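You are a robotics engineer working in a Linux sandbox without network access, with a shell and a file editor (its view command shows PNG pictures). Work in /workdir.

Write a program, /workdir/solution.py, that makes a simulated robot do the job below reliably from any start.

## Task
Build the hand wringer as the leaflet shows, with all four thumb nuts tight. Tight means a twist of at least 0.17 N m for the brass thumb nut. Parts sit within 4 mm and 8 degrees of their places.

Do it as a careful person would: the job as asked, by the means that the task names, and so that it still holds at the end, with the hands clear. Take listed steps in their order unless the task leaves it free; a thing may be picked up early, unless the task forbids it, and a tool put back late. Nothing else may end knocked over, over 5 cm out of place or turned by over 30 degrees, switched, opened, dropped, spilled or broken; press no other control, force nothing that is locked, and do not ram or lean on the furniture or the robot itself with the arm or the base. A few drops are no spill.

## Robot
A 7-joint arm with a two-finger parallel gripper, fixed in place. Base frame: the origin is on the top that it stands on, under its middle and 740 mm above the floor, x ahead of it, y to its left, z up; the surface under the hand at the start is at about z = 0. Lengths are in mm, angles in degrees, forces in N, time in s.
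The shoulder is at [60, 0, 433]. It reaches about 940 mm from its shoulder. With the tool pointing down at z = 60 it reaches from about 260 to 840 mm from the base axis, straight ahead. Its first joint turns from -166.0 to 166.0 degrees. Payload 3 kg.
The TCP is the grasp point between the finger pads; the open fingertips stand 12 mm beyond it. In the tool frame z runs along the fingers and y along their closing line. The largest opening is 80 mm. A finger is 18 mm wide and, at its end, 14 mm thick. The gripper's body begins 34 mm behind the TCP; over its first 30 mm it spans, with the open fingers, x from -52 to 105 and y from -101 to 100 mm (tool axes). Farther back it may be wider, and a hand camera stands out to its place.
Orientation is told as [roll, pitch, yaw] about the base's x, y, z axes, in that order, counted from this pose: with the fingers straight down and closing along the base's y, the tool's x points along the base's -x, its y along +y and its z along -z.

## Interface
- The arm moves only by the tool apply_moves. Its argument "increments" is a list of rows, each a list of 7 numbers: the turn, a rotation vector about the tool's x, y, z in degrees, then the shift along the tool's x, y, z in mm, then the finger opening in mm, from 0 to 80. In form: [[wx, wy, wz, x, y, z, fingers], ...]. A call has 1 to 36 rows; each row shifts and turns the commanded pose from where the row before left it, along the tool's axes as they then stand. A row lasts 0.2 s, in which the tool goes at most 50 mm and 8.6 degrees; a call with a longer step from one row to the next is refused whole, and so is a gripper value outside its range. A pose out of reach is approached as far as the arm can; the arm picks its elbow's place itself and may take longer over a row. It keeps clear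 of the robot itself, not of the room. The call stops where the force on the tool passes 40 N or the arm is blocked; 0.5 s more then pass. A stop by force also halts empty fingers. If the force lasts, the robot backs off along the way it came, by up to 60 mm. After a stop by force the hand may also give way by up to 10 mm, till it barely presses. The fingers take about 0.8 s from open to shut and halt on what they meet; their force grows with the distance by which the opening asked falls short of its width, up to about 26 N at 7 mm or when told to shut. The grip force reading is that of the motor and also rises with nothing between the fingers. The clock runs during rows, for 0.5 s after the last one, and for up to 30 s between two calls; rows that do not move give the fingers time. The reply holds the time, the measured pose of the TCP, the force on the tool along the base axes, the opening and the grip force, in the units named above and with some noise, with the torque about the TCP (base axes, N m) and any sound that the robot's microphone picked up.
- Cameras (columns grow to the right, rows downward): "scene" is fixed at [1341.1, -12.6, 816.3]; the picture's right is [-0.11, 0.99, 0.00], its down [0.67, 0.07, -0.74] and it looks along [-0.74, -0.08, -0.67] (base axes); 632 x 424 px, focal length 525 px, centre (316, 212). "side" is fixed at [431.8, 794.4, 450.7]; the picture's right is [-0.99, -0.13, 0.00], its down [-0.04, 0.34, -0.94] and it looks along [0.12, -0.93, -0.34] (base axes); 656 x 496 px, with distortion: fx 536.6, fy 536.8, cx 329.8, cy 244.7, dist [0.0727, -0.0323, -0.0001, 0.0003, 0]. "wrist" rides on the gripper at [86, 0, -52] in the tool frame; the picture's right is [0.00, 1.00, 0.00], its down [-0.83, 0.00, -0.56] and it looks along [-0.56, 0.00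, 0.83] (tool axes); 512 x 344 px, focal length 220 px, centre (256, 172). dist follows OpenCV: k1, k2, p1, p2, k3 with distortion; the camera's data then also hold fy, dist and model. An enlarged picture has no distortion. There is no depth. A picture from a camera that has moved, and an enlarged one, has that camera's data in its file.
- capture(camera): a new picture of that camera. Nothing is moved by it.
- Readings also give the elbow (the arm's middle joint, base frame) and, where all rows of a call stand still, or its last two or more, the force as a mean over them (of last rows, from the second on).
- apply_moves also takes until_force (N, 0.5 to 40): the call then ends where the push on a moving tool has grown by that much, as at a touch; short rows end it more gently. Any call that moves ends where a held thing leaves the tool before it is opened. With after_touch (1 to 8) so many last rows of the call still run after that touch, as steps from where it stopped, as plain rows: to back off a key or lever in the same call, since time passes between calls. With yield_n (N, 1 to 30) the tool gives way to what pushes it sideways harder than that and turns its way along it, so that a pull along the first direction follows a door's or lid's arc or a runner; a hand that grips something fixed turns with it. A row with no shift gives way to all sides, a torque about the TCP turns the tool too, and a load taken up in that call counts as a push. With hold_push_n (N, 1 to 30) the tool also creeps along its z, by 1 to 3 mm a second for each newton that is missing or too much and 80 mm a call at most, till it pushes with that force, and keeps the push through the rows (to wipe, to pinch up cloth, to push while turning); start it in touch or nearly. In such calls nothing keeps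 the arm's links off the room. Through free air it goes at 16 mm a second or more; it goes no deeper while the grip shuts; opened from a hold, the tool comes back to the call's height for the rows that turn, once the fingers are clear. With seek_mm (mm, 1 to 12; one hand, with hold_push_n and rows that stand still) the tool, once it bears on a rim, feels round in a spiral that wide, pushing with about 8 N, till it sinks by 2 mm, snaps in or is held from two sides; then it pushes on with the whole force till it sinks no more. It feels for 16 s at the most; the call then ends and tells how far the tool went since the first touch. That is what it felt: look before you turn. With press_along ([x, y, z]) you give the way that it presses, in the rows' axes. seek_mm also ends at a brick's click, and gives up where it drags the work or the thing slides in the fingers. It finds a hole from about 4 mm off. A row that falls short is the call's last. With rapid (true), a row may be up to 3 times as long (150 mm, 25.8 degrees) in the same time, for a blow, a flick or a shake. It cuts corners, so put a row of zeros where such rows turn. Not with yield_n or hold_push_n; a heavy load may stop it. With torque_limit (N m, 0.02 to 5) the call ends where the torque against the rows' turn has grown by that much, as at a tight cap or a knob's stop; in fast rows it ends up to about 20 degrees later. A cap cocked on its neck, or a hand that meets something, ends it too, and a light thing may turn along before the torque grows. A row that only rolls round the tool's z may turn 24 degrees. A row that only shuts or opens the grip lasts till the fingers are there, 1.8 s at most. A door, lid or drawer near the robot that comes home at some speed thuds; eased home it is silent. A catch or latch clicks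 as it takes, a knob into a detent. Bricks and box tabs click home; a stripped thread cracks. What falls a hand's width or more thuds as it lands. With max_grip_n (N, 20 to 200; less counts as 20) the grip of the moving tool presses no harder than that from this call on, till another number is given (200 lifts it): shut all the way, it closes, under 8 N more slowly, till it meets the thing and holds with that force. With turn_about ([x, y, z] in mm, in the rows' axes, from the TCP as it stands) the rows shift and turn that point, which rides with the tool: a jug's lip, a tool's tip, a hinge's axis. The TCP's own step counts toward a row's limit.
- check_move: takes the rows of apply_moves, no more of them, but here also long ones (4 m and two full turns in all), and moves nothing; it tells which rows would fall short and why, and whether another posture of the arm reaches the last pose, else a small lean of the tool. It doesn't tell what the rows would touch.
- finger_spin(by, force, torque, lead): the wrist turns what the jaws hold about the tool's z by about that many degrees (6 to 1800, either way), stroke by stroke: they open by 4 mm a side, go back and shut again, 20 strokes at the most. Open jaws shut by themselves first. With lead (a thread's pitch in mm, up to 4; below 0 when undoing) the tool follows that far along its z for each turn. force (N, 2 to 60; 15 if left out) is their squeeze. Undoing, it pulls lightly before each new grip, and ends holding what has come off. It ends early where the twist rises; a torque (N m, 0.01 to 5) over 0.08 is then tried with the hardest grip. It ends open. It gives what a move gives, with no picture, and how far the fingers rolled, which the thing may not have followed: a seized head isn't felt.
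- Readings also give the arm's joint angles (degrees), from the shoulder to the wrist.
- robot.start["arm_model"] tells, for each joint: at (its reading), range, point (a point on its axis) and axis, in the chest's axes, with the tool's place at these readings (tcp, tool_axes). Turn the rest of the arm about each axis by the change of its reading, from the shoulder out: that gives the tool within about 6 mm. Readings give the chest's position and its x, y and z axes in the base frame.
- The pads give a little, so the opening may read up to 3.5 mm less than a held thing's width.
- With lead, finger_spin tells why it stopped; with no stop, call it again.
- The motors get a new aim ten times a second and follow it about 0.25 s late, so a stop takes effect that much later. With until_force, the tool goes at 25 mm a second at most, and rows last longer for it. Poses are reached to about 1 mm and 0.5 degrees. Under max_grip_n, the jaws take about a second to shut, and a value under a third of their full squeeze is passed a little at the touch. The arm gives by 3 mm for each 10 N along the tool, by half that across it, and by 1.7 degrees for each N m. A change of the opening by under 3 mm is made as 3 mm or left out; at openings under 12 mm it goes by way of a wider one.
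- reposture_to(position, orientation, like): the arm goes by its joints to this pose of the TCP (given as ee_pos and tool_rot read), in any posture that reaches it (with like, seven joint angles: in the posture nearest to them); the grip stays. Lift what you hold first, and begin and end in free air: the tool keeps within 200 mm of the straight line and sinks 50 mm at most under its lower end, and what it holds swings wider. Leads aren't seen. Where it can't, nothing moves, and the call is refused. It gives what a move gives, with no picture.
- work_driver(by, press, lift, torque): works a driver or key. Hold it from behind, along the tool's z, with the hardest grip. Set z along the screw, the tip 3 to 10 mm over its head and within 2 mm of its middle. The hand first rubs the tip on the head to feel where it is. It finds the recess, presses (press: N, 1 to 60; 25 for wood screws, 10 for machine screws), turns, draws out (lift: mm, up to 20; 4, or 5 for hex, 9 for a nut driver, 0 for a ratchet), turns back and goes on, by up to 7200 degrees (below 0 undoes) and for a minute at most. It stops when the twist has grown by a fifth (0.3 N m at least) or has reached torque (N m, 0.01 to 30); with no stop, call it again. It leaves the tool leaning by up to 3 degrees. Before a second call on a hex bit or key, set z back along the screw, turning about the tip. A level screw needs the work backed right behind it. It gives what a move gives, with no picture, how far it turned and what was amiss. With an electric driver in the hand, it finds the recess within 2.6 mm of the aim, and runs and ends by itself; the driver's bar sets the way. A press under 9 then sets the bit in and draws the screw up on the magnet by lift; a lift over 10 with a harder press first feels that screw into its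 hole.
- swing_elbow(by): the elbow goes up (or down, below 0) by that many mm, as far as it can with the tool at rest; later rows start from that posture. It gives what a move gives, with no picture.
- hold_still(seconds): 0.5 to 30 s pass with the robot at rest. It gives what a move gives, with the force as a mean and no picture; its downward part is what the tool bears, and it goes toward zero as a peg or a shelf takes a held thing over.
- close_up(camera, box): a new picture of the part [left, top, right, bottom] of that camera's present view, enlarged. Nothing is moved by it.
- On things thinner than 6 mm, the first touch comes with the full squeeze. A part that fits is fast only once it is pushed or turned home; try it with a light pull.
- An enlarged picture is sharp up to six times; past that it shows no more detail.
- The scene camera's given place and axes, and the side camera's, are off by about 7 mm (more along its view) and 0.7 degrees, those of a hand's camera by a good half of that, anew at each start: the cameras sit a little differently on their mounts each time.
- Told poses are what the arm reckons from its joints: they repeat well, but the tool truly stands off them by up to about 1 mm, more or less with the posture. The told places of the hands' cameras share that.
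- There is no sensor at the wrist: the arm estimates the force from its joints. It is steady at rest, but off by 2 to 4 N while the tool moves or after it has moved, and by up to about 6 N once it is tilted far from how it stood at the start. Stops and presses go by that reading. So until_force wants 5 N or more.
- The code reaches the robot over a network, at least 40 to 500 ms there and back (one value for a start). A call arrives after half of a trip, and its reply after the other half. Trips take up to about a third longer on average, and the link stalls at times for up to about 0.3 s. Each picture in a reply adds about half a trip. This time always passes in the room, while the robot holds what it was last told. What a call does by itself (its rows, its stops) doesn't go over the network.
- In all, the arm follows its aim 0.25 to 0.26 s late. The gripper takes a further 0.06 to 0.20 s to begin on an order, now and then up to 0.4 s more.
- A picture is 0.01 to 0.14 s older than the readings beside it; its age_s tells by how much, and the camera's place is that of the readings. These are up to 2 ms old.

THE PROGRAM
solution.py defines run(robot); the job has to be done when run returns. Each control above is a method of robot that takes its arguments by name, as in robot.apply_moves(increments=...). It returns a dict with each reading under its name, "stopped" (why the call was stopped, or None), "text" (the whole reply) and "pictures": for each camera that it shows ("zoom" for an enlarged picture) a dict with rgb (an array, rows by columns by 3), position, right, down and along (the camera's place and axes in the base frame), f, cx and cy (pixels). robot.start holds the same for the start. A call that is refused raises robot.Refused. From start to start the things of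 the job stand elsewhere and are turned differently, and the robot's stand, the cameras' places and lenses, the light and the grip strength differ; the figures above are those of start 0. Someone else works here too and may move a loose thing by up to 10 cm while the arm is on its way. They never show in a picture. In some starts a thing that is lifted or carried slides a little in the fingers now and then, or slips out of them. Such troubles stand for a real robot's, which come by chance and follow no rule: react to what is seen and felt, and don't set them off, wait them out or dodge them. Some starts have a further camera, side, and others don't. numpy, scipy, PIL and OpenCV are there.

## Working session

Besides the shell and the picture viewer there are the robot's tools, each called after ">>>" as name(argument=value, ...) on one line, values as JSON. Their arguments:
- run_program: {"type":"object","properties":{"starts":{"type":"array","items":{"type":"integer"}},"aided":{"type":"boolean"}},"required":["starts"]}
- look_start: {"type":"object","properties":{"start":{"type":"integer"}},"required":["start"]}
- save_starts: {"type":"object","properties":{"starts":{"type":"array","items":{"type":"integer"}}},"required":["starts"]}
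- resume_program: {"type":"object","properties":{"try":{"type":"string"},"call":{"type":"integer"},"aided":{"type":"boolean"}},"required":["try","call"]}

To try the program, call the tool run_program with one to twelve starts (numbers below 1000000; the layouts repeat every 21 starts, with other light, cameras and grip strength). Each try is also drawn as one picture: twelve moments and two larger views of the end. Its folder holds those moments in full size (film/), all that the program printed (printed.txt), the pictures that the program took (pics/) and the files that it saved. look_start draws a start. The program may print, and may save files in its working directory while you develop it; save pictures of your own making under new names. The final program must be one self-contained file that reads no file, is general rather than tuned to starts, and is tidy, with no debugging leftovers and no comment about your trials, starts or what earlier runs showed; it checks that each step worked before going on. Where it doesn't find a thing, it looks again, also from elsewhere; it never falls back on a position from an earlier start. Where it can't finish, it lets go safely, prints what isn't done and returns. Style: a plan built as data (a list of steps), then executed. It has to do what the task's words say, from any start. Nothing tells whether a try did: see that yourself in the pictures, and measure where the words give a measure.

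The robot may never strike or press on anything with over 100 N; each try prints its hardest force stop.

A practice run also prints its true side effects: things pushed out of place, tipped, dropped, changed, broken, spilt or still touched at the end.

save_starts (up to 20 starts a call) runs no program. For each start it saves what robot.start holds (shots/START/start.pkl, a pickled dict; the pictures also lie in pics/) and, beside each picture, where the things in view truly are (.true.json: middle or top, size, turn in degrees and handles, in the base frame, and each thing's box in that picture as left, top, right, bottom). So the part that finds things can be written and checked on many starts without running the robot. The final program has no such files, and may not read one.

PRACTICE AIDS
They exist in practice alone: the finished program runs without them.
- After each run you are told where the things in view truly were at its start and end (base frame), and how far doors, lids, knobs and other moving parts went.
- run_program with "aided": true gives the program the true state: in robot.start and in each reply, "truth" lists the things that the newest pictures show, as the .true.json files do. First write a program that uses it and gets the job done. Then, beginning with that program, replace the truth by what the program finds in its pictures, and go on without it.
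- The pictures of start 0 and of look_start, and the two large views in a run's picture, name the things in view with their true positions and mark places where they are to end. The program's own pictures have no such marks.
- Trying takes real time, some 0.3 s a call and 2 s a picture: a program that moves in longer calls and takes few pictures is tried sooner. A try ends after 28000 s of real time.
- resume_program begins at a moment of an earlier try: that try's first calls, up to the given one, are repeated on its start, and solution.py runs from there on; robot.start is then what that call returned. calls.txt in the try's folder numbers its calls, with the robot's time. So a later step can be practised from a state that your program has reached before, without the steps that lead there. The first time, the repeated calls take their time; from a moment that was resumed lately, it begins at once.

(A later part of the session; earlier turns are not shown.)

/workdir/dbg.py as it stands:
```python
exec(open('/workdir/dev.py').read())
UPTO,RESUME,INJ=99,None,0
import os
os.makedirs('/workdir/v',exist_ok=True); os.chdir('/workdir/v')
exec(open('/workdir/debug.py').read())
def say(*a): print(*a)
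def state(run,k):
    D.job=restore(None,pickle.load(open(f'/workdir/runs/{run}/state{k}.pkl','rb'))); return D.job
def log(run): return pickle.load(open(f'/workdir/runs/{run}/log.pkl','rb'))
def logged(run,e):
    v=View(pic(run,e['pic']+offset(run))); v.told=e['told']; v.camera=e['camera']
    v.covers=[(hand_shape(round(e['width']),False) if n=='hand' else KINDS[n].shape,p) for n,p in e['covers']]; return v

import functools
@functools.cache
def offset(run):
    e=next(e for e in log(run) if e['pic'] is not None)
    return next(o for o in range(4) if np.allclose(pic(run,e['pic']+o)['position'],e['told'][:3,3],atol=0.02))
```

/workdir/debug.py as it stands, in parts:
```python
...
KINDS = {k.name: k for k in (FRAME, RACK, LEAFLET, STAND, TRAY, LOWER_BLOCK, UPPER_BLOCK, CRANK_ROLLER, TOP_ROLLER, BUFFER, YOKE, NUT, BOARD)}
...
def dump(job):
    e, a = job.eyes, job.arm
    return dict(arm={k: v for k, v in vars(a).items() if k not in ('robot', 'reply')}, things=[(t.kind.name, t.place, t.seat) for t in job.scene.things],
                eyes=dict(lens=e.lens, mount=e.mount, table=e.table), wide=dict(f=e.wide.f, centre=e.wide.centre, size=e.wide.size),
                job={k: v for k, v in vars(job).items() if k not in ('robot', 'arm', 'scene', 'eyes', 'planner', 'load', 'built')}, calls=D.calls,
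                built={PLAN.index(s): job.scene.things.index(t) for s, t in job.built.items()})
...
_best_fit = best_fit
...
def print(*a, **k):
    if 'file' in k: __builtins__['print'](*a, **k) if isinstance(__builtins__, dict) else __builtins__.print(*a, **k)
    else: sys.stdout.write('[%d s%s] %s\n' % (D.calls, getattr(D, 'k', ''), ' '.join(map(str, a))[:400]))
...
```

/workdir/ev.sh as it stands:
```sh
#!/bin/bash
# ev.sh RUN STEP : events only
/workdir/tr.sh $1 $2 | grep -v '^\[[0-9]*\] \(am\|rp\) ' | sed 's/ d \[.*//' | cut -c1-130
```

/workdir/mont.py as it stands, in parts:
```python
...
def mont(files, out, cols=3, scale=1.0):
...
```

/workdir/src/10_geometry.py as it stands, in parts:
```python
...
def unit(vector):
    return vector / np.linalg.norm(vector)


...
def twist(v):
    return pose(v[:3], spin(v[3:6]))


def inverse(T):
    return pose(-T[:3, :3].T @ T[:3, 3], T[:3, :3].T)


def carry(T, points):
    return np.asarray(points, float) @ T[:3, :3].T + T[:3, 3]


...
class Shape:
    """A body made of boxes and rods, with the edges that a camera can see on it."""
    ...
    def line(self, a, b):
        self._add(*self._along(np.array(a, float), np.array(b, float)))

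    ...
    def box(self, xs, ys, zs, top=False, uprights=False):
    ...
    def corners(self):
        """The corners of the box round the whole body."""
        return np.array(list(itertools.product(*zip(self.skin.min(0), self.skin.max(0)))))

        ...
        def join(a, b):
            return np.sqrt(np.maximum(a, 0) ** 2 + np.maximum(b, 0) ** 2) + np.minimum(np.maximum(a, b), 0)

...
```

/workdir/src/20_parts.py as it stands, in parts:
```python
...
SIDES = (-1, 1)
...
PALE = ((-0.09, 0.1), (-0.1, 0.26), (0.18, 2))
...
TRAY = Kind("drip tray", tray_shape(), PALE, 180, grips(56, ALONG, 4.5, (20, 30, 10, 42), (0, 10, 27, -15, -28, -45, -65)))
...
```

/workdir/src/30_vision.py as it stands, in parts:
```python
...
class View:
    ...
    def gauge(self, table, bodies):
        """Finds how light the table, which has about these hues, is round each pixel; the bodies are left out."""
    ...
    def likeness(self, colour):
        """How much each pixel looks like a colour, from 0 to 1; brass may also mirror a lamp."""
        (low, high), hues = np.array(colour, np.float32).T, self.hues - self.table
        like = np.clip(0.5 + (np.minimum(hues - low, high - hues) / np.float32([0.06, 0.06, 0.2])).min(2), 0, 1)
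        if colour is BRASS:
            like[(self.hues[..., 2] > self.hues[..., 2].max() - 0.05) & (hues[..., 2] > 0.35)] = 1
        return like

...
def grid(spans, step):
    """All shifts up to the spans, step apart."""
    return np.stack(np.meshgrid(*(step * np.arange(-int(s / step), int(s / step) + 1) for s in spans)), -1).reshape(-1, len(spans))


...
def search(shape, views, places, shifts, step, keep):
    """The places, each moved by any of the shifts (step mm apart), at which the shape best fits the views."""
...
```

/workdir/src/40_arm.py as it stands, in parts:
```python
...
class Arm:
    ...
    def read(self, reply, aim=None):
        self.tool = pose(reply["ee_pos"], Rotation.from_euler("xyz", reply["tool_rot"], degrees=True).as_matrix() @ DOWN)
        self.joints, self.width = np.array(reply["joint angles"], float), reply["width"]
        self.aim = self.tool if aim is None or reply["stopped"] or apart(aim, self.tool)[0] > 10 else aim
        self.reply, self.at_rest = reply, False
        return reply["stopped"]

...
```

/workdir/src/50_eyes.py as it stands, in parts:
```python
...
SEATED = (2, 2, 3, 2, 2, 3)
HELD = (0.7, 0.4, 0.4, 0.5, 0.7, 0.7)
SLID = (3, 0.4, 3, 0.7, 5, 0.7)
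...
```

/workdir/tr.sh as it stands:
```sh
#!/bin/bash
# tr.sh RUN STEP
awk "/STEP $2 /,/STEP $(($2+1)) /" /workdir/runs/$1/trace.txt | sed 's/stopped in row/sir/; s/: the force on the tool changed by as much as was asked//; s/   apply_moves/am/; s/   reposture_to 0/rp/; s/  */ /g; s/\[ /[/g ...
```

```bash
cd /workdir; ./ev.sh 068_start15 0 | tail -9; ./tr.sh 068_start15 0 | tail -22 | head -14| cut -c1-150; echo; ./tr.sh 068_start1 0 | awk -F'[][]' '$2>=95' | grep -v "^\[[0-9]*\] rp" | cut -c1-150 | sed 's/ q \[.*\]//' | head -90
```

```text
[101] fit 66 frame pic 41 score 0.71 at [566.97 -244.23 -0.03] yaw 135.6
[102] fit 67 drip tray pic 42 score 0.82 at [569.97 -246.69 15.38] yaw -44.4
[102] inspect drip tray [0.82 5.6 2.07]
[105] fit 68 frame pic 43 score 0.83 at [566.74 -244.22 -0.29] yaw 135.7
[106] fit 69 drip tray pic 44 score 0.82 at [567.47 -245.46 13.17] yaw -44.3
[106] inspect drip tray [0.82 2.14 1.2 ]
[109] fit 70 frame pic 45 score 0.73 at [566.78 -244.06 -0.17] yaw 135.6
[110] fit 71 drip tray pic 46 score 0.75 at [567.93 -245.12 12.69] yaw -44.5
[110] inspect drip tray [0.75 1.43 2.82]
[90] am 29 10.0 t158 [569.2 -246.8 37.6] [0. 20.3 -44.3] F [0.2 -1.4 -0.7] w 55.2 g 38.5 q [-27 52 0 100 8 48 10] 
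[92] fit 62 drip tray pic 39 score 0.68 at [569.72 -246.58 19.55] yaw -44.4 d [0.48 -0.05 0.1 ] [-0.09 -0.02 0.02] 0.1s
[92] fit 63 drip tray pic 39 score 0.74 at [568. -244.89 19.78] yaw -44.4 d [-1.93 -0.04 0.33] [-0.12 -0.11 0.03] 0.2s
[92] fit 64 drip tray pic 39 score 0.69 at [569.76 -246.69 19.9 ] yaw -44.4 d [2.52 -0.06 0.12] [-0.14 -0.06 -0.03] 0.1s
[93] fit 65 frame pic 40 score 0.83 at [566.72 -244.25 0.07] yaw 135.6 d [-0.02 0.12 0.07] [-0.04 -0.02 -0.04] 0.4s
[94] am 1 t161 [570.4 -248.3 35.2] [0. 20.3 -44.3] F [-0.2 -0.9 -1.5] w 55.2 g 38.8 q [-27 52 -1 100 8 48 10] 
[95] am 7 12 t163 [570.5 -248.7 32.2] [0. 19.9 -44.3] F [-2.1 -1.7 6.3] w 55.2 g 38.6 q [-27 53 -1 100 9 47 10] 
[96] am 1 t165 [570.6 -248.7 32.2] [0. 19.9 -44.3] F [-0.6 -1.9 -0.5] w 61.2 g 0.0 q [-27 53 -1 100 8 47 10] 
[97] am 6 15 t167 [570.2 -248.8 56.8] [0. 19.9 -44.3] F [0.3 -2. -1.8] w 61.2 g 0.0 q [-27 49 -1 102 8 48 10] 
[98] am 10 t169 [569.4 -248.3 199.3] [0. 19.9 -44.3] F [-0.2 0. -1.5] w 61.2 g 0.0 q [-26 32 -2 107 8 60 12] 
[99] rp t170 [569. -247.6 172.6] [-0.1 20. -55.8] F [-0.6 -0.8 -0.5] w 61.2 g 0.1 q [-28 34 -1 108 11 56 20] 
[101] fit 66 frame pic 41 score 0.71 at [566.97 -244.23 -0.03] yaw 135.6 d [-0.17 -0.19 -0.03] [-0.01 -0. 0.01] 0.5s
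[102] fit 67 drip tray pic 42 score 0.82 at [569.97 -246.69 15.38] yaw -44.4 d [3.86 0.34 1.42] [0.43 -2.03 0. ] 0.2s
[102] inspect drip tray [0.82 5.6 2.07]

[95] am 6 15 t170 [523.3 207.5 58.7] [0.4 19.2 -2. ] F [0. -0.4 -0.7] w 61.2 g 0.0 
[96] am 10 t173 [522.6 208.1 199.7] [0.3 19.2 -2.1] F [0.4 -1.4 -1.5] w 61.2 g 0.1 
[99] fit 58 frame pic 40 score 0.72 at [524.44 204.37 0.01] yaw 178.4 d [-0.48 -0.06 0.01] [-0.03 -0. -0.02] 0.5s
[100] fit 59 drip tray pic 41 score 0.82 at [524.26 206.88 12.43] yaw 177.9 d [0.25 -2.5 -1.59] [-1.17 0.24 -0.47] 0.2s
[100] inspect drip tray [0.82 2.53 1.29]
[103] fit 60 frame pic 42 score 0.81 at [524.4 204.56 -0.35] yaw 178.4 d [0.04 -0.19 -0.35] [-0.01 0.02 0.04] 0.6s
[104] fit 61 drip tray pic 43 score 0.76 at [524.47 207.48 13.21] yaw 178.0 d [0. -2.93 -0.44] [-5.05 -0.4 -0.4 ] 0.2s
[104] inspect drip tray [0.76 3.79 5.08]
[107] fit 62 frame pic 44 score 0.72 at [524.07 204.3 -0.25] yaw 178.5 d [0.32 0.27 -0.25] [0.03 0.07 0.07] 0.5s
[108] fit 63 drip tray pic 45 score 0.80 at [523.78 206.67 13.54] yaw 177.9 d [0.34 -2.36 -0.21] [-1.07 0.37 -0.57] 0.1s
[108] inspect drip tray [0.8 3.16 1.26]
[108] SETBACK the drip tray doesn't sit in its seat
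[109] am 6 15 t191 [523.1 200.2 208.4] [-0.1 19.9 173.8] F [-1.9 -2. 4.8] w 61.2 g 0.1 
[112] fit 64 frame pic 46 score 0.72 at [524.03 204.3 -0.23] yaw 178.5 d [0.04 0. -0.23] [0.03 0.06 0.01] 0.5s
[113] fit 65 drip tray pic 47 score 0.80 at [523.75 206.64 13.74] yaw 177.9 d [0.33 -2.33 -0.03] [-0.83 0.41 -0.59] 0.1s
[113] inspect drip tray [0.8 3.24 1.1 ]
[116] fit 66 frame pic 48 score 0.81 at [524.26 204.53 -0.31] yaw 178.4 d [-0.22 -0.23 -0.31] [0.01 0.02 -0.07] 0.4s
[117] fit 67 drip tray pic 49 score 0.78 at [522.69 206.56 16.09] yaw 177.8 d [1.62 -1.98 2.4 ] [-3.4 0.18 -0.57] 0.2s
[117] inspect drip tray [0.78 5.34 3.45]
[120] fit 68 frame pic 50 score 0.71 at [524.29 204.55 -0.19] yaw 178.3 d [-0.03 -0.03 -0.19] [-0.03 -0.01 -0.05] 0.5s
[121] fit 69 drip tray pic 51 score 0.84 at [524.13 207.1 12.48] yaw 177.9 d [0.23 -2.55 -1.33] [-1.45 0.19 -0.47] 0.1s
[121] inspect drip tray [0.84 2.63 1.54]
[133] examine 70 drip tray 3 score 0.49 [525.9 204.1 18. ] up [0.1 0.04 0.99] 5s
[133] truth wringer frame [524.0, 206.0, 75.0] tilt 0
[133] truth drip tray [523.0, 208.0, 20.0] tilt 5
[142] examine 71 drip tray 3 score 0.15 [501.1 222. 31.3] up [0.08 -1. 0.01] 5s
[142] truth wringer frame [524.0, 206.0, 75.0] tilt 0
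[142] truth drip tray [523.0, 208.0, 20.0] tilt 5
[151] examine 72 drip tray 3 score 0.15 [561.2 376.5 24.5] up [0.07 -0.44 0.9 ] 4s
[151] truth feed board [558.0, 339.0, 5.0] tilt 0
[163] examine 73 drip tray 3 score 0.65 [488.2 230. 44. ] up [0. -1. -0.02] 5s
[163] truth drip tray [523.0, 208.0, 20.0] tilt 5
[164] am 1 t297 [537.8 398.9 213.6] [-0.2 0.1 -57.4] F [-0.9 -4. 3. ] w 25.1 g 0.1 
[167] fit 74 drip tray pic 66 score 0.63 at [485.37 223.51 44.07] yaw -2.8 d [-2.63 0.01 -0.07] [0.07 0.82 0.01] 0.2s
[167] fit 75 drip tray pic 66 score 0.66 at [512.05 222.52 44.1 ] yaw -3.0 d [26.71 0.03 0.32] [0.14 0.14 -0. ] 0.2s
[168] am 5 t308 [485.6 231.6 148. ] [0.9 0. 177.2] F [-0.8 -2.1 2.3] w 25.1 g 0.1 
[169] am 15 10.0 t312 [485.9 230.8 76. ] [1. 0. 177.1] F [0.3 -3.1 2.4] w 25.1 g 0.0 
[170] am 1 t313 [485.9 230.8 76. ] [0.9 0. 177.1] F [0.1 -3.2 2.6] w 0.0 g 30.4 
[171] am 1 t315 [485.9 230.8 75.9] [0.9 0. 177.1] F [0.2 -3.2 2.6] w 25.1 g 0.1 
[171] SETBACK the jaws have not closed on the drip tray
[172] am 5 15 t317 [485.9 231.4 101. ] [0.9 0. 177.1] F [-2. -1. 1.8] w 25.1 g 0.1 
[176] fit 76 drip tray pic 68 score 0.32 at [482.25 215.43 44.06] yaw -7.7 d [-2.72 0.15 -8.23] [0.01 4.9 0.07] 0.2s
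[176] fit 77 drip tray pic 68 score 0.30 at [480.34 215.87 44.11] yaw -8.1 d [-1.95 -0.05 0.18] [0.01 0.43 0. ] 0.2s
[185] examine 78 drip tray 3 score 0.74 [524.1 206.9 19.7] up [-0. 0.08 1. ] 5s
[185] truth wringer frame [524.0, 206.0, 75.0] tilt 0
[185] truth drip tray [523.0, 208.0, 20.0] tilt 5
[186] am 1 t352 [601.3 228.9 213. ] [-0.1 0. -156.8] F [-2.2 -0.7 1.4] w 68.6 g 0.1 
[188] am 16 15 t362 [558.4 195.9 136.5] [5.4 30. 0.7] F [0.5 -0.5 2.7] w 68.6 g 0.1 
[190] fit 79 drip tray pic 72 score 0.88 at [524.28 207.45 13.23] yaw -2.1 d [0.15 0.03 0. ] [0.01 -0.01 -0.04] 0.2s
[190] fit 80 drip tray pic 72 score 0.88 at [524.28 207.45 13.23] yaw -2.1 d [-0. 0. 0.] [0.01 -0.01 -0. ] 0.2s
[191] am 5 t366 [534.4 200.7 95.5] [5.5 30. 0.8] F [1.7 -2.2 2.8] w 68.6 g 0.1 
[192] am 15 10.0 t370 [499.2 206.7 33.3] [5.5 29.9 0.8] F [-0.7 -4.1 1.7] w 68.6 g 0.1 
[193] am 1 t372 [499.1 205.2 33.2] [5.2 30. 0.6] F [-0.4 -6.6 1.6] w 55.1 g 40.9 
[194] am 7 25 t374 [499.6 205.1 63. ] [5.3 30. 0.6] F [-0.4 -1.6 0.7] w 55.1 g 41.4 
[195] am 11 t377 [500.2 203.6 214.4] [5.3 30. 0.6] F [-1.2 -1.8 -0.2] w 55.1 g 41.0 
[197] am 13 t383 [533.3 339.2 60.1] [0. 30. -1.7] F [1.4 -3.5 0.8] w 55.1 g 41.3 
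[198] am 10 7 t385 [533. 339.1 35.6] [0. 30. -1.7] F [-1.2 -1.6 0.9] w 55.1 g 40.8 
[199] am 7 7 t388 [534.2 340.1 31.6] [0. 30. -1.7] F [-1. -1.1 1.6] w 55.1 g 40.6 sir 7 
[200] am 4 7 t390 [533.6 339.2 31.3] [0.3 30. -1.6] F [0. -0.9 5.5] w 55.1 g 40.7 
[201] am 1 t391 [533.6 339.2 31.2] [0.3 30. -1.6] F [-1.1 -0.9 1.3] w 61.2 g 0.1 
[202] am 5 15 t393 [543. 337.8 48.5] [0.3 30. -1.6] F [-1.7 -2.7 0.2] w 61.2 g 0.0 
[203] am 7 t395 [592. 335.5 134.7] [0.2 30. -1.7] F [0.7 -0.9 2.3] w 61.2 g 0.0 
[204] am 1 t397 [591.9 335.7 134.5] [0.2 30. -1.7] F [0.7 -0.8 2.5] w 68.0 g 0.1 
[207] fit 81 drip tray pic 73 score 0.86 at [558.71 337.76 10.41] yaw -1.3 d [0.59 -0.71 0.71] [0. -0. 0.3] 0.1s
[207] fit 82 drip tray pic 73 score 0.85 at [558.73 337.76 10.56] yaw -1.3 d [0.02 -0.01 0.15] [-0. 0.01 0. ] 0.1s
[208] am 5 t402 [583.3 337.3 96.4] [-0.2 19.9 -1.3] F [-0.6 -0.4 0.7] w 68.0 g 0.1 
[209] am 15 10.0 t406 [558.6 338.3 28.2] [-0.2 19.9 -1.3] F [-2.1 -2.8 2.4] w 68.0 g 0.1 
[210] am 1 t408 [558.8 338.2 28.4] [-0.1 19.9 -1.3] F [-2. -2.9 2.4] w 55.3 g 41.0 
[211] am 6 25 t410 [558.6 338.1 58.2] [-0.2 19.9 -1.3] F [0. -0.2 0.3] w 55.3 g 40.9 
[212] am 11 t413 [557.8 338.7 215. ] [-0.2 19.9 -1.4] F [-0.7 -2. -0.8] w 55.3 g 40.7 
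[214] am 5 t417 [525.7 278.7 183.2] [-0.2 19.9 -1.7] F [-1.5 -1.8 1.2] w 55.3 g 41.0 
[216] fit 83 drip tray pic 74 score 0.62 at [525.49 278.61 164.9 ] yaw -1.2 d [0.12 -0.05 0.33] [-0.01 0.63 0.52] 0.0s
[216] fit 84 drip tray pic 74 score 0.66 at [525.65 278.2 166.1 ] yaw -1.6 d [0.29 -0.45 1.52] [-0.35 -0.24 0.19] 0.2s
[216] fit 85 drip tray pic 74 score 0.66 at [525.65 278.12 166.27] yaw -1.6 d [0.01 -0.08 0.17] [-0.09 -0.16 -0.06] 0.1s
[217] fit 86 frame pic 75 score 0.68 at [524.53 204.2 -0.41] yaw 178.3 d [-0.25 0.34 -0.41] [-0. 0.01 -0.05] 0.4s
[218] am 8 t422 [523.8 204.5 179.1] [0.2 20.3 -1.7] F [0.7 -0.4 0.6] w 55.3 g 40.9 
[219] am 29 10.0 t429 [523.6 205.7 36.9] [0.2 20.3 -1.6] F [-1.7 -2.5 1.5] w 55.3 g 40.6 
[221] fit 87 drip tray pic 76 score 0.61 at [523.68 205.25 19.66] yaw -1.7 d [-0.59 -0.12 0.5 ] [-0.09 0.3 -0.08] 0.1s
[221] fit 88 drip tray pic 76 score 0.64 at [523.69 205.19 20.03] yaw -1.7 d [-0.57 -0.17 0.87] [-0.17 -0.01 -0.12] 0.2s
[221] fit 89 drip tray pic 76 score 0.68 at [473.81 206.68 20.16] yaw -1.8 d [-49.9 -0. 0.03] [-0.09 -0.33 -0.07] 0.2s
[222] fit 90 frame pic 77 score 0.79 at [524.12 204.28 -0.02] yaw 178.4 d [0.41 -0.07 -0.02] [-0.04 -0.02 0.1 ] 0.3s
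[223] am 1 t433 [523.9 204.5 34.7] [0.7 20.1 -1.5] F [-0.6 -2.1 1.3] w 55.3 g 41.2 
[224] am 7 12 t435 [523.9 204.3 30. ] [0.5 20.1 -1.6] F [-1. -2.1 5.1] w 55.3 g 41.0 
[225] am 1 t437 [523.9 204. 29.4] [0.5 20.1 -1.8] F [0.6 -3.9 5.6] w 61.9 g 0.0 
[226] am 6 15 t439 [523.9 203.6 54.9] [0.6 20.1 -2.2] F [-1.6 -0.8 2.1] w 61.9 g 0.1 
[227] am 10 t442 [523.7 203. 200.6] [0.6 20. -2.2] F [-1. -1.8 0.8] w 61.9 g 0.0 
[230] fit 91 frame pic 78 score 0.69 at [524.31 204.14 0.18] yaw 178.3 d [-0.19 0.14 0.18] [-0.02 0.01 -0.05] 0.5s
[231] fit 92 drip tray pic 79 score 0.86 at [523.74 203.44 11.18] yaw -1.6 d [-0.55 -0.71 -2.99] [-0.25 0.44 0.01] 0.2s
[231] inspect drip tray [0.86 0.79 0.5 ]
```

```bash
cd /workdir; cat > q10.py <<'E'
import re,glob,collections
n=collections.Counter()
for f in sorted(glob.glob('runs/0[5-6]*_*/trace.txt')):
    seq=[]
    for l in open(f):
        m=re.search(r'\[(\d+)\] inspect (.*?) \[\s*(\S+)\s+(\S+)\s+([^\s\]]+)',l)
        if m:
            s,d,a=map(float,m.groups()[2:]); seq.append((s,d,a)); n[m[2]]+=1
            if s>0.55 and d<3.5 and a<7:
                if len(seq)>1: print(f[5:-10],m[1],m[2],seq)
                seq=[]
        elif 'STEP' in l or 'SETBACK' in l: seq=[]
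print(n)
E
python3 q10.py
```

```text
062_start117 781 feed board [(0.25, 6.97, 0.83), (0.19, 5.08, 0.39), (0.48, 2.01, 1.87), (0.94, 0.58, 1.4)]
068_start1 108 drip tray [(0.76, 3.79, 5.08), (0.8, 3.16, 1.26)]
068_start1 121 drip tray [(0.78, 5.34, 3.45), (0.84, 2.63, 1.54)]
068_start15 106 drip tray [(0.82, 5.6, 2.07), (0.82, 2.14, 1.2)]
068_start20 147 drip tray [(0.74, 6.07, 2.88), (0.85, 3.78, 0.66), (0.63, 3.97, 4.06), (0.89, 0.12, 0.6)]
068_start6 130 drip tray [(0.89, 3.63, 1.03), (0.77, 5.94, 3.88), (0.73, 2.9, 2.66)]
068_start6 202 drip tray [(0.78, 3.72, 4.23), (0.85, 3.69, 1.16), (0.81, 5.97, 4.16), (0.9, 0.76, 0.64)]
Counter({'thumb nut': 340, 'upper block': 78, 'lower block': 72, 'feed board': 72, 'drip tray': 68, 'rubber buffer': 68, 'yoke': 68, 'crank roller': 36, 'top roller': 36})
```

```bash
cd /workdir; cat > q11.py <<'E'
import re,glob
out=[]
for f in sorted(glob.glob('runs/0[5-6]*_*/trace.txt')):
    on=False; grasp=None; fitz=None; last=None; seek=False; prev=None
    for l in open(f):
        if 'STEP 0 ' in l: on=True
        if 'STEP 1 ' in l: break
        if not on: continue
        m=re.search(r'fit \d+ drip tray .* at \[\s*(\S+)\s+(\S+)\s+([^\s\]]+)',l)
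        if m: fitz=float(m[3])
        m=re.search(r'apply_moves (\d+) (\S*) t\d+ \[\s*(\S+)\s+(\S+)\s+([^\s\]]+)\s*\].* F \[\s*(\S+)\s+(\S+)\s+([^\s\]]+)\s*\] w (\S+)',l)
        if m:
            z=float(m[5]); w=float(m[9])
            if m[2]=='25' and 53<w<57 and fitz is not None: grasp=prev-(10 if fitz>6 else 0); seek=False
            if m[1]=='5' and m[2]=='' and z<40 and 53<w<57: seek=True
            if m[2]=='12': last=(z,float(m[8]))
            prev=z
        m=re.search(r'inspect drip tray \[\s*(\S+)\s+(\S+)\s+([^\s\]]+)',l)
        if m and last and grasp: out.append('%s:%.1f/%.0fN%s(%s)'%(f[5:-10].replace('_start','_'),last[0]-grasp-10,last[1],'S'*seek,m[2])); last=None
print('  '.join(out))
E
python3 q11.py
```

```text
050_44:6.2/4N(0.52)  050_6:0.8/4N(0.71)  051_1:1.4/8N(0.57)  052_2:1.0/2N(0.49)  052_8:6.0/7N(0.79)  054_50:0.6/-1N(0.54)  055_100:1.2/3N(0.54)  055_101:1.3/4N(0.3)  055_102:1.1/4N(0.98)  055_103:0.6/4N(0.36)  055_104:1.7/4N(0.7)  055_105:2.1/3N(0.4)  055_106:0.7/7N(0.6)  055_107:1.1/11N(0.8)  055_108:1.0/4N(0.65)  055_109:0.8/5N(0.57)  055_110:1.9/6N(2.53)  055_111:1.5/1N(0.46)  062_112:1.3/2N(0.93)  062_113:0.8/4N(0.76)  062_114:0.8/9N(0.3)  062_115:0.3/1N(0.61)  062_116:0.4/-0N(0.8)  062_117:-0.5/4N(0.83)  062_119:0.5/3N(0.76)  062_120:0.8/2N(0.7)  062_121:0.0/2N(0.13)  062_122:0.3/9NS(0.33)  062_123:1.2/8N(0.32)  067_124:0.4/2N(0.64)  067_125:0.1/2N(1.05)  067_126:0.5/3N(0.71)  067_127:3.0/6N(2.7)  067_128:1.5/10N(0.39)  067_129:0.8/2N(0.32)  067_130:0.9/7N(0.39)  067_131:2.1/8N(1.25)  067_132:1.2/7N(0.93)  067_133:1.4/1N(0.5)  067_134:0.2/7N(0.86)  067_135:0.6/3N(0.25)  068_1:5.0/3N(2.53)  068_1:1.6/5N(0.79)  068_127:1.7/8N(1.16)  068_15:2.8/6N(5.6)  068_20:4.3/3N(3.8)  068_20:-2.6/4N(0.12)  068_6:4.6/2N(3.63)  068_6:0.9/2N(0.76)  068_9:0.8/3N(1.23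)
```

```bash
cd /workdir; cat mont.py | head -20; R=runs/068_start15/fits; python3 mont.py v/m.png 2 1.6 $R/062.jpg $R/063.jpg $R/067.jpg $R/069.jpg
```

```text
import sys, cv2, numpy as np
def mont(files, out, cols=3, scale=1.0):
    ims=[cv2.imread(f) if isinstance(f,str) else f for f in files]
    ims=[cv2.resize(i,None,fx=scale,fy=scale,interpolation=cv2.INTER_AREA if scale<1 else cv2.INTER_CUBIC) for i in ims]
    h=max(i.shape[0] for i in ims); w=max(i.shape[1] for i in ims)
    rows=(len(ims)+cols-1)//cols
    M=np.zeros((rows*h,cols*w,3),np.uint8)
    for k,i in enumerate(ims):
        M[k//cols*h:k//cols*h+i.shape[0],k%cols*w:k%cols*w+i.shape[1]]=i
    cv2.imwrite(out,M)
if __name__=='__main__':
    mont(sys.argv[4:], sys.argv[1], int(sys.argv[2]), float(sys.argv[3]))
```

View /workdir/v/m.png

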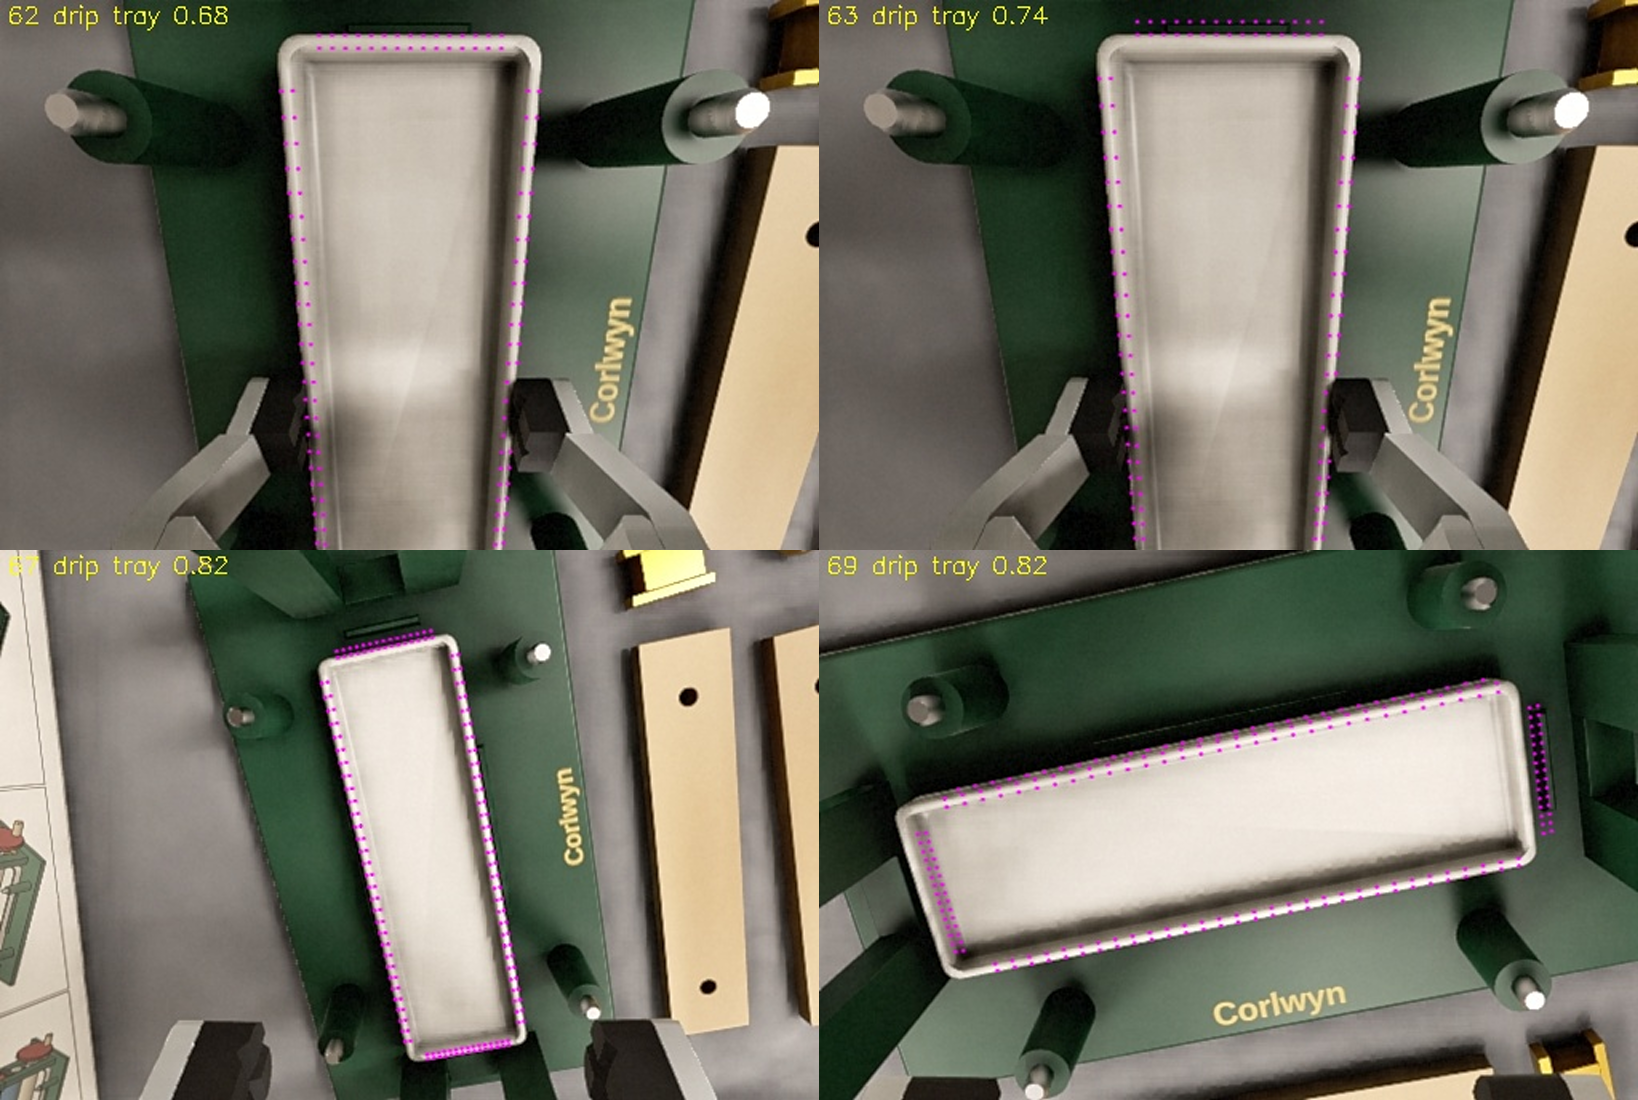

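```bash
cd /workdir; export OMP_NUM_THREADS=1 OPENBLAS_NUM_THREADS=1; cat > q12.py <<'E'
exec(open('/workdir/dbg.py').read())
import glob
n=collections.Counter(); out=collections.defaultdict(list)
for f in sorted(glob.glob('/workdir/runs/06[278]_*/log.pkl')):
    run=f.split('/')[-2]; L=log(run); slips='slipped' in open(f[:-7]+'trace.txt').read()
    for a,b in zip(L,L[1:]):
        if len(a['args'][1])>2 and a['args'][1][2]==HELD:
            n[a['name']]+=1
            cam=a['camera'][:3,3]; sh=KINDS[a['name']].shape
            m0=carry(a['guess'],sh.corners.mean(0)); m1=carry(b['place'],sh.corners.mean(0)); ray=unit(m1-cam)
            lat=np.linalg.norm(np.cross(m1-m0,ray)); al=(m1-m0)@ray
            if b['score']>a['score']+0.04 and (lat>1.3 or abs(al)>5.5): out[a['name']].append('%s%s#%d %.2f>%.2f lat%.1f al%.1f'%(run[-3:],'*'*slips,b['n'],b['score'],a['score'],lat,al))
for k in n: sys.stdout.write('%s %d: %s\n'%(k,n[k],' | '.join(out[k])))
E
python3 q12.py
```

```text
drip tray 66: 112#41 0.65>0.59 lat1.4 al-1.4 | 113#46 0.72>0.68 lat1.6 al-0.9 | 114*#37 0.71>0.64 lat1.8 al-1.0 | 119#41 0.71>0.67 lat2.0 al-1.0 | 119#44 0.67>0.58 lat2.2 al-1.2 | 122#50 0.77>0.67 lat1.7 al-1.3 | 126#57 0.70>0.60 lat2.2 al-0.4 | t15#63 0.74>0.68 lat1.4 al-1.4 | t20#46 0.57>0.47 lat1.5 al-0.9 | t20#69 0.74>0.43 lat6.2 al6.9
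lower block 96: 121*#78 0.89>0.51 lat2.7 al1.3
crank roller 52: 129*#89 0.71>0.64 lat1.7 al0.2 | 134#90 0.80>0.74 lat2.5 al2.7 | 135*#94 0.66>0.51 lat1.7 al4.8
top roller 46: 
upper block 96: 114*#92 0.74>0.61 lat1.7 al2.5
rubber buffer 88: 118*#103 0.78>0.19 lat1.5 al3.7
yoke 88: 
thumb nut 172: 
feed board 82: 118*#208 0.91>0.46 lat3.6 al2.5 | 127#222 0.86>0.44 lat2.8 al2.7
```

```bash
cd /workdir; python3 - <<'E'
import cv2,numpy as np
from mont import mont
ims=[]
for r,n in (('062_start112',41),('062_start119',41),('062_start119',44),('062_start122',50),('067_start126',57),('062_start113',46)):
    for k in (n-1,n): ims.append(cv2.imread(f'runs/{r}/fits/{k:03d}.jpg')[:170])
mont(ims,'v/m.png',2,1.5)
E
```

```text
(no output)
```

View /workdir/v/m.png

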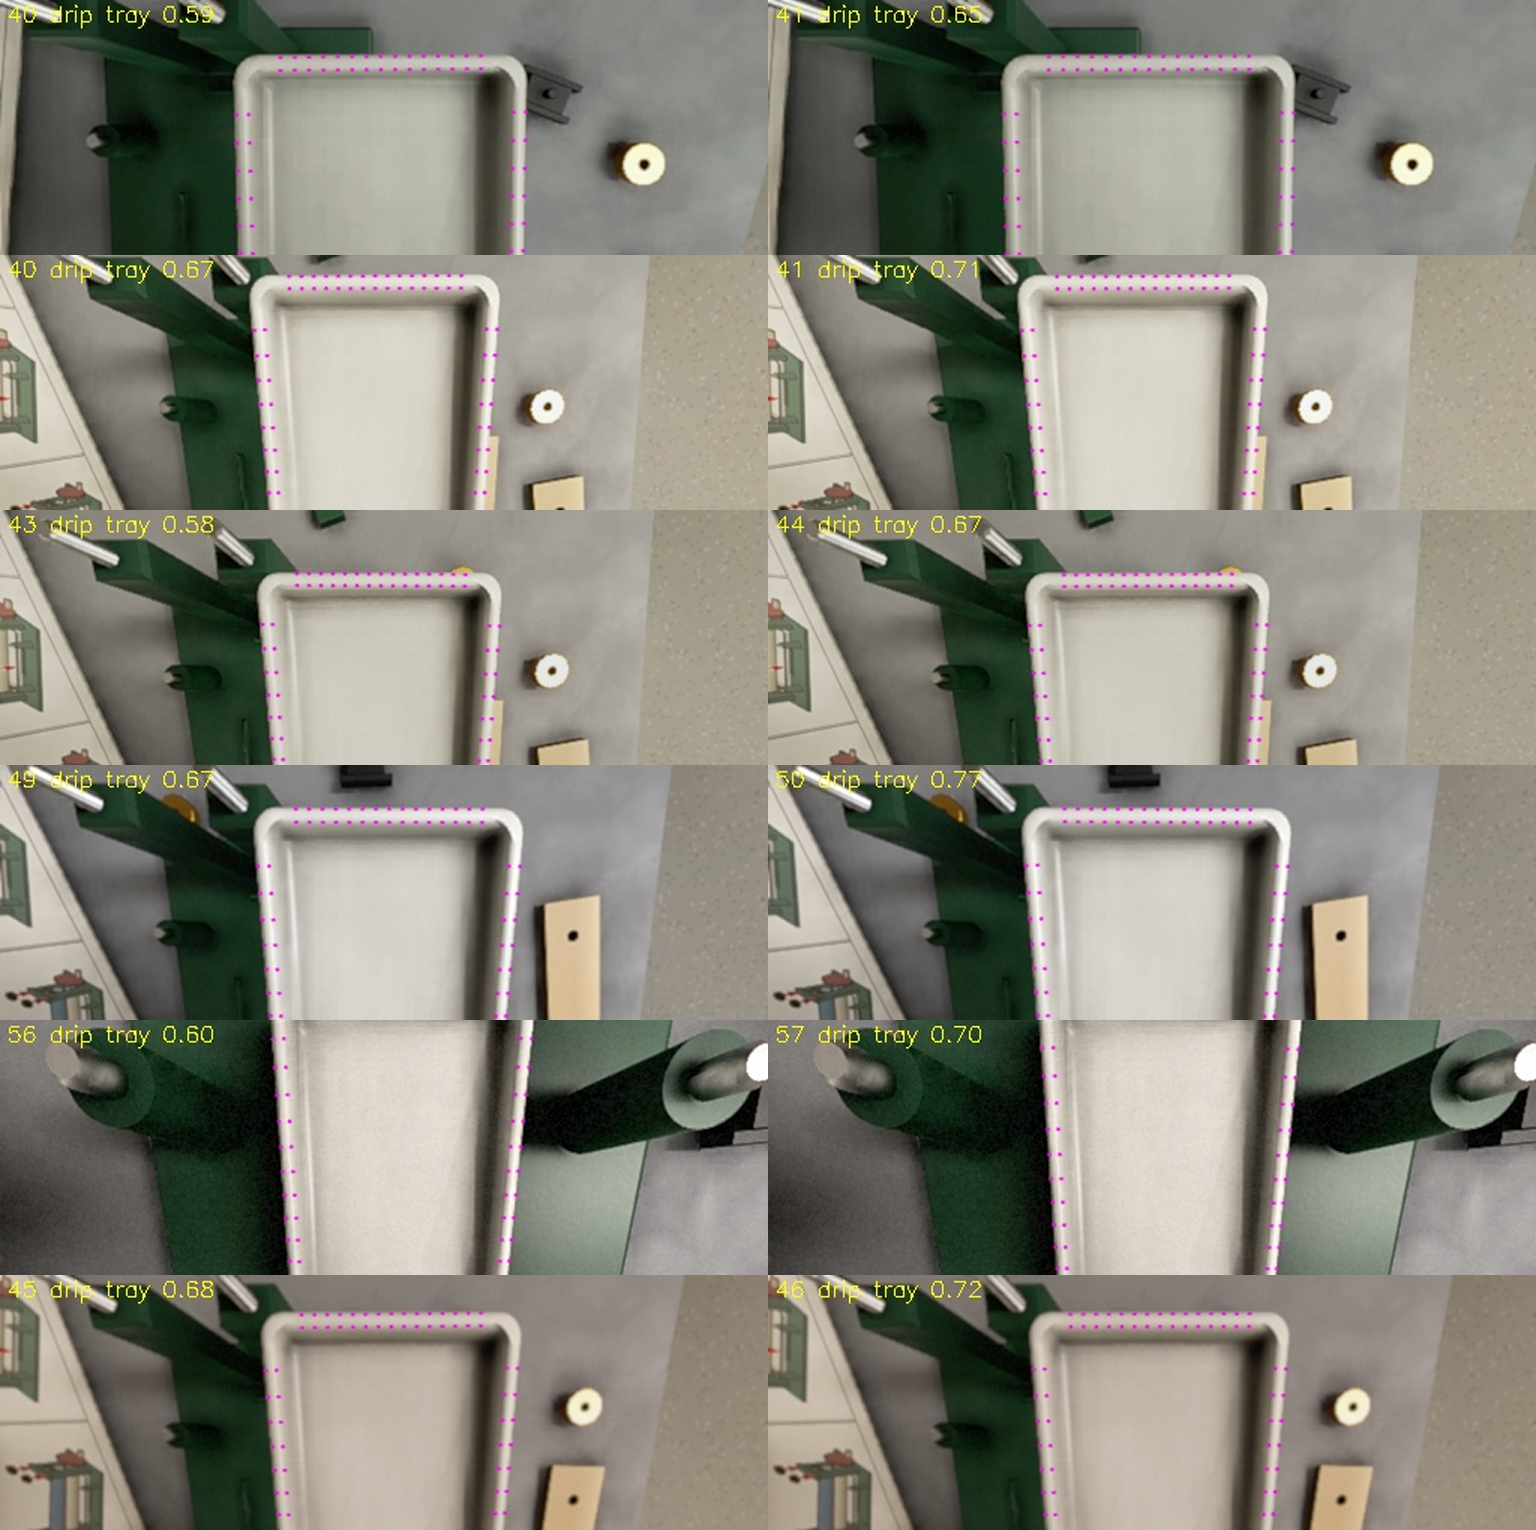

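```bash
cd /workdir; export OMP_NUM_THREADS=1 OPENBLAS_NUM_THREADS=1; cat q8.py | head -20; cat > q13.py <<'E'
exec(open('/workdir/dbg.py').read())
import glob
def tray(out=0.0, inner_ends=True, inn=0.0, arcs=False):
    s = Shape(2.0)
    s.box((-90, 90), (-26, 26), (0, 3))
    for a in SIDES:
        s.box((a * 89, a * 92), (-26, 26), (1.5, 13))
        s.box((-90, 90), (a * 25, a * 28), (1.5, 13))
        for k,(x, y, z) in enumerate(((91.7+out, 27.7+out, 13.3), (89.2+inn, 25.2+inn, 13.6), (91.7+out, 27.7+out, 1.0))):
            if k!=1 or inner_ends: s.line((a * x, -21, z), (a * x, 21, z))
            s.line((-85, a * y, z), (85, a * y, z))
    return s
items=[]
for f in sorted(glob.glob('/workdir/runs/06[278]_*/log.pkl')):
    run=f.split('/')[-2]; L=log(run); first=True
    for a in L:
        if a['name']!='drip tray' or len(a['args'][1])<3: continue
        sg=a['args'][1][2]
        if sg in (HELD,SEATED):
            v=logged(run,a); v.gauge(a['table'],[(TRAY.shape,a['guess']),*v.covers[1:]]); v.fill=v.likeness(PALE)
            items.append((run,a,v,'H' if sg==HELD and first else 'h' if sg==HELD else 'S')); first=first and sg!=HELD
pickle.dump(None,open('/dev/null','wb'))
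def go(name,sh):
    H=[];S=[]
    for run,a,v,t in items:
        if t=='H':
            piv=a['args'][1][3]; tool=a['guess']@piv; step=184/160
            swings = grid([2.5 * 6 * 60/184], np.degrees(3 * step / 184))[:, 0]
            gs=[tool@twist((0,0,0,0,an,0))@inverse(piv) for an in swings]
            s0,p0=_best_fit(sh,v,[a['guess']],np.zeros((1,3)),step,HELD,piv)
            s1,p1=_best_fit(sh,v,gs,grid((6,0,6),step)@tool[:3,:3].T,step,SLID,piv)
            d=inverse(a['guess'])@p1; sgn=np.sign((inverse(a['guess'])@a['camera'])[0,3])
            H.append((s0,s1,d[0,3]*sgn,d[2,3],s1>s0+0.04))
        if t=='S' and run<'068':
            s1,p1=_best_fit(sh,v,[a['guess']],grid((2,2,7),1),1,SEATED); d=inverse(a['guess'])@p1; S.append((s1,d[2,3]+4))
    H=np.array(H,float);S=np.array(S)
    sys.stdout.write('%s H med %s sd %s slid %.2f | S %s\n'%(name,np.median(H,0)[:4],H.std(0)[2:4],H[:,4].mean(),np.median(S,0)))
if __name__=='__main__':
  for out,ie,inn in ((0,True,0),(0.2,True,0),(0.4,True,0),(0.4,False,0),(0.4,False,0.3),(0.4,False,-0.3),(0.55,False,0.3)): go(str((out,ie,inn)),tray(out,ie,inn))
E
python3 q13.py
```

```text
exec(open('/workdir/dbg.py').read())
for run in sorted(os.path.basename(r) for r in glob.glob('/workdir/runs/'+sys.argv[1])):
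    out=collections.defaultdict(list); last=None
    for e in log(run):
        kind=KINDS[e['name']]
        if kind not in (TRAY,BOARD,YOKE,*ROLLERS) or e['pic'] is None or e['table'] is None: continue
        guesses,a,k=e['args']; sigma=a[2]
        if sigma==SEATED or sigma==HELD or a[0].max()>20: continue
        v=logged(run,e); v.gauge(e['table'],[(kind.shape,e['place'])]+v.covers[1:]); v.fill=v.likeness(kind.colour); v.cover(v.covers)
        ax=np.ptp(kind.shape.corners,axis=0).argmax(); sh=grid([100],2); sh=sh[np.abs(sh[:,0])>7]*e['place'][:3,ax]
        t0=time.time(); sc,pl=_best_fit(kind.shape,v,[e['place']],sh,2,sigma,*a[3:])
        d=apart(pl,e['place'])[0]
        out[kind.name[:5]+('H' if sigma==SLID else 'L')].append((round(sc-e['score'],2) if d>4 else -1,round(e['score'],2),round(d),e['n']))
    print(run,' '.join('%s %s'%(k,tuple(float(x) for x in max(v))) for k,v in sorted(out.items()) if max(v)[0]>-0.1),flush=True)
(0, True, 0) H med [ 0.68  0.73 -0.25  1.57] sd [1.24 0.88] slid 0.55 | S [0.89 1.22]
(0.2, True, 0) H med [ 0.69  0.72 -0.31  1.21] sd [1.16 0.93] slid 0.45 | S [0.9 0.4]
(0.4, True, 0) H med [ 0.68  0.71 -0.28  0.82] sd [0.92 1.14] slid 0.28 | S [ 0.9  -0.21]
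(0.4, False, 0) H med [ 0.65  0.69 -0.33  0.91] sd [1.31 1.25] slid 0.41 | S [ 0.9  -0.04]
(0.4, False, 0.3) H med [ 0.69  0.71 -0.19  0.63] sd [1.48 0.85] slid 0.21 | S [ 0.89 -0.4 ]
(0.4, False, -0.3) H med [ 0.57  0.62 -0.38  1.18] sd [1.36 1.56] slid 0.69 | S [0.89 0.83]
(0.55, False, 0.3) H med [ 0.7   0.71 -0.17  0.29] sd [1.4  1.14] slid 0.10 | S [ 0.9  -1.05]
```

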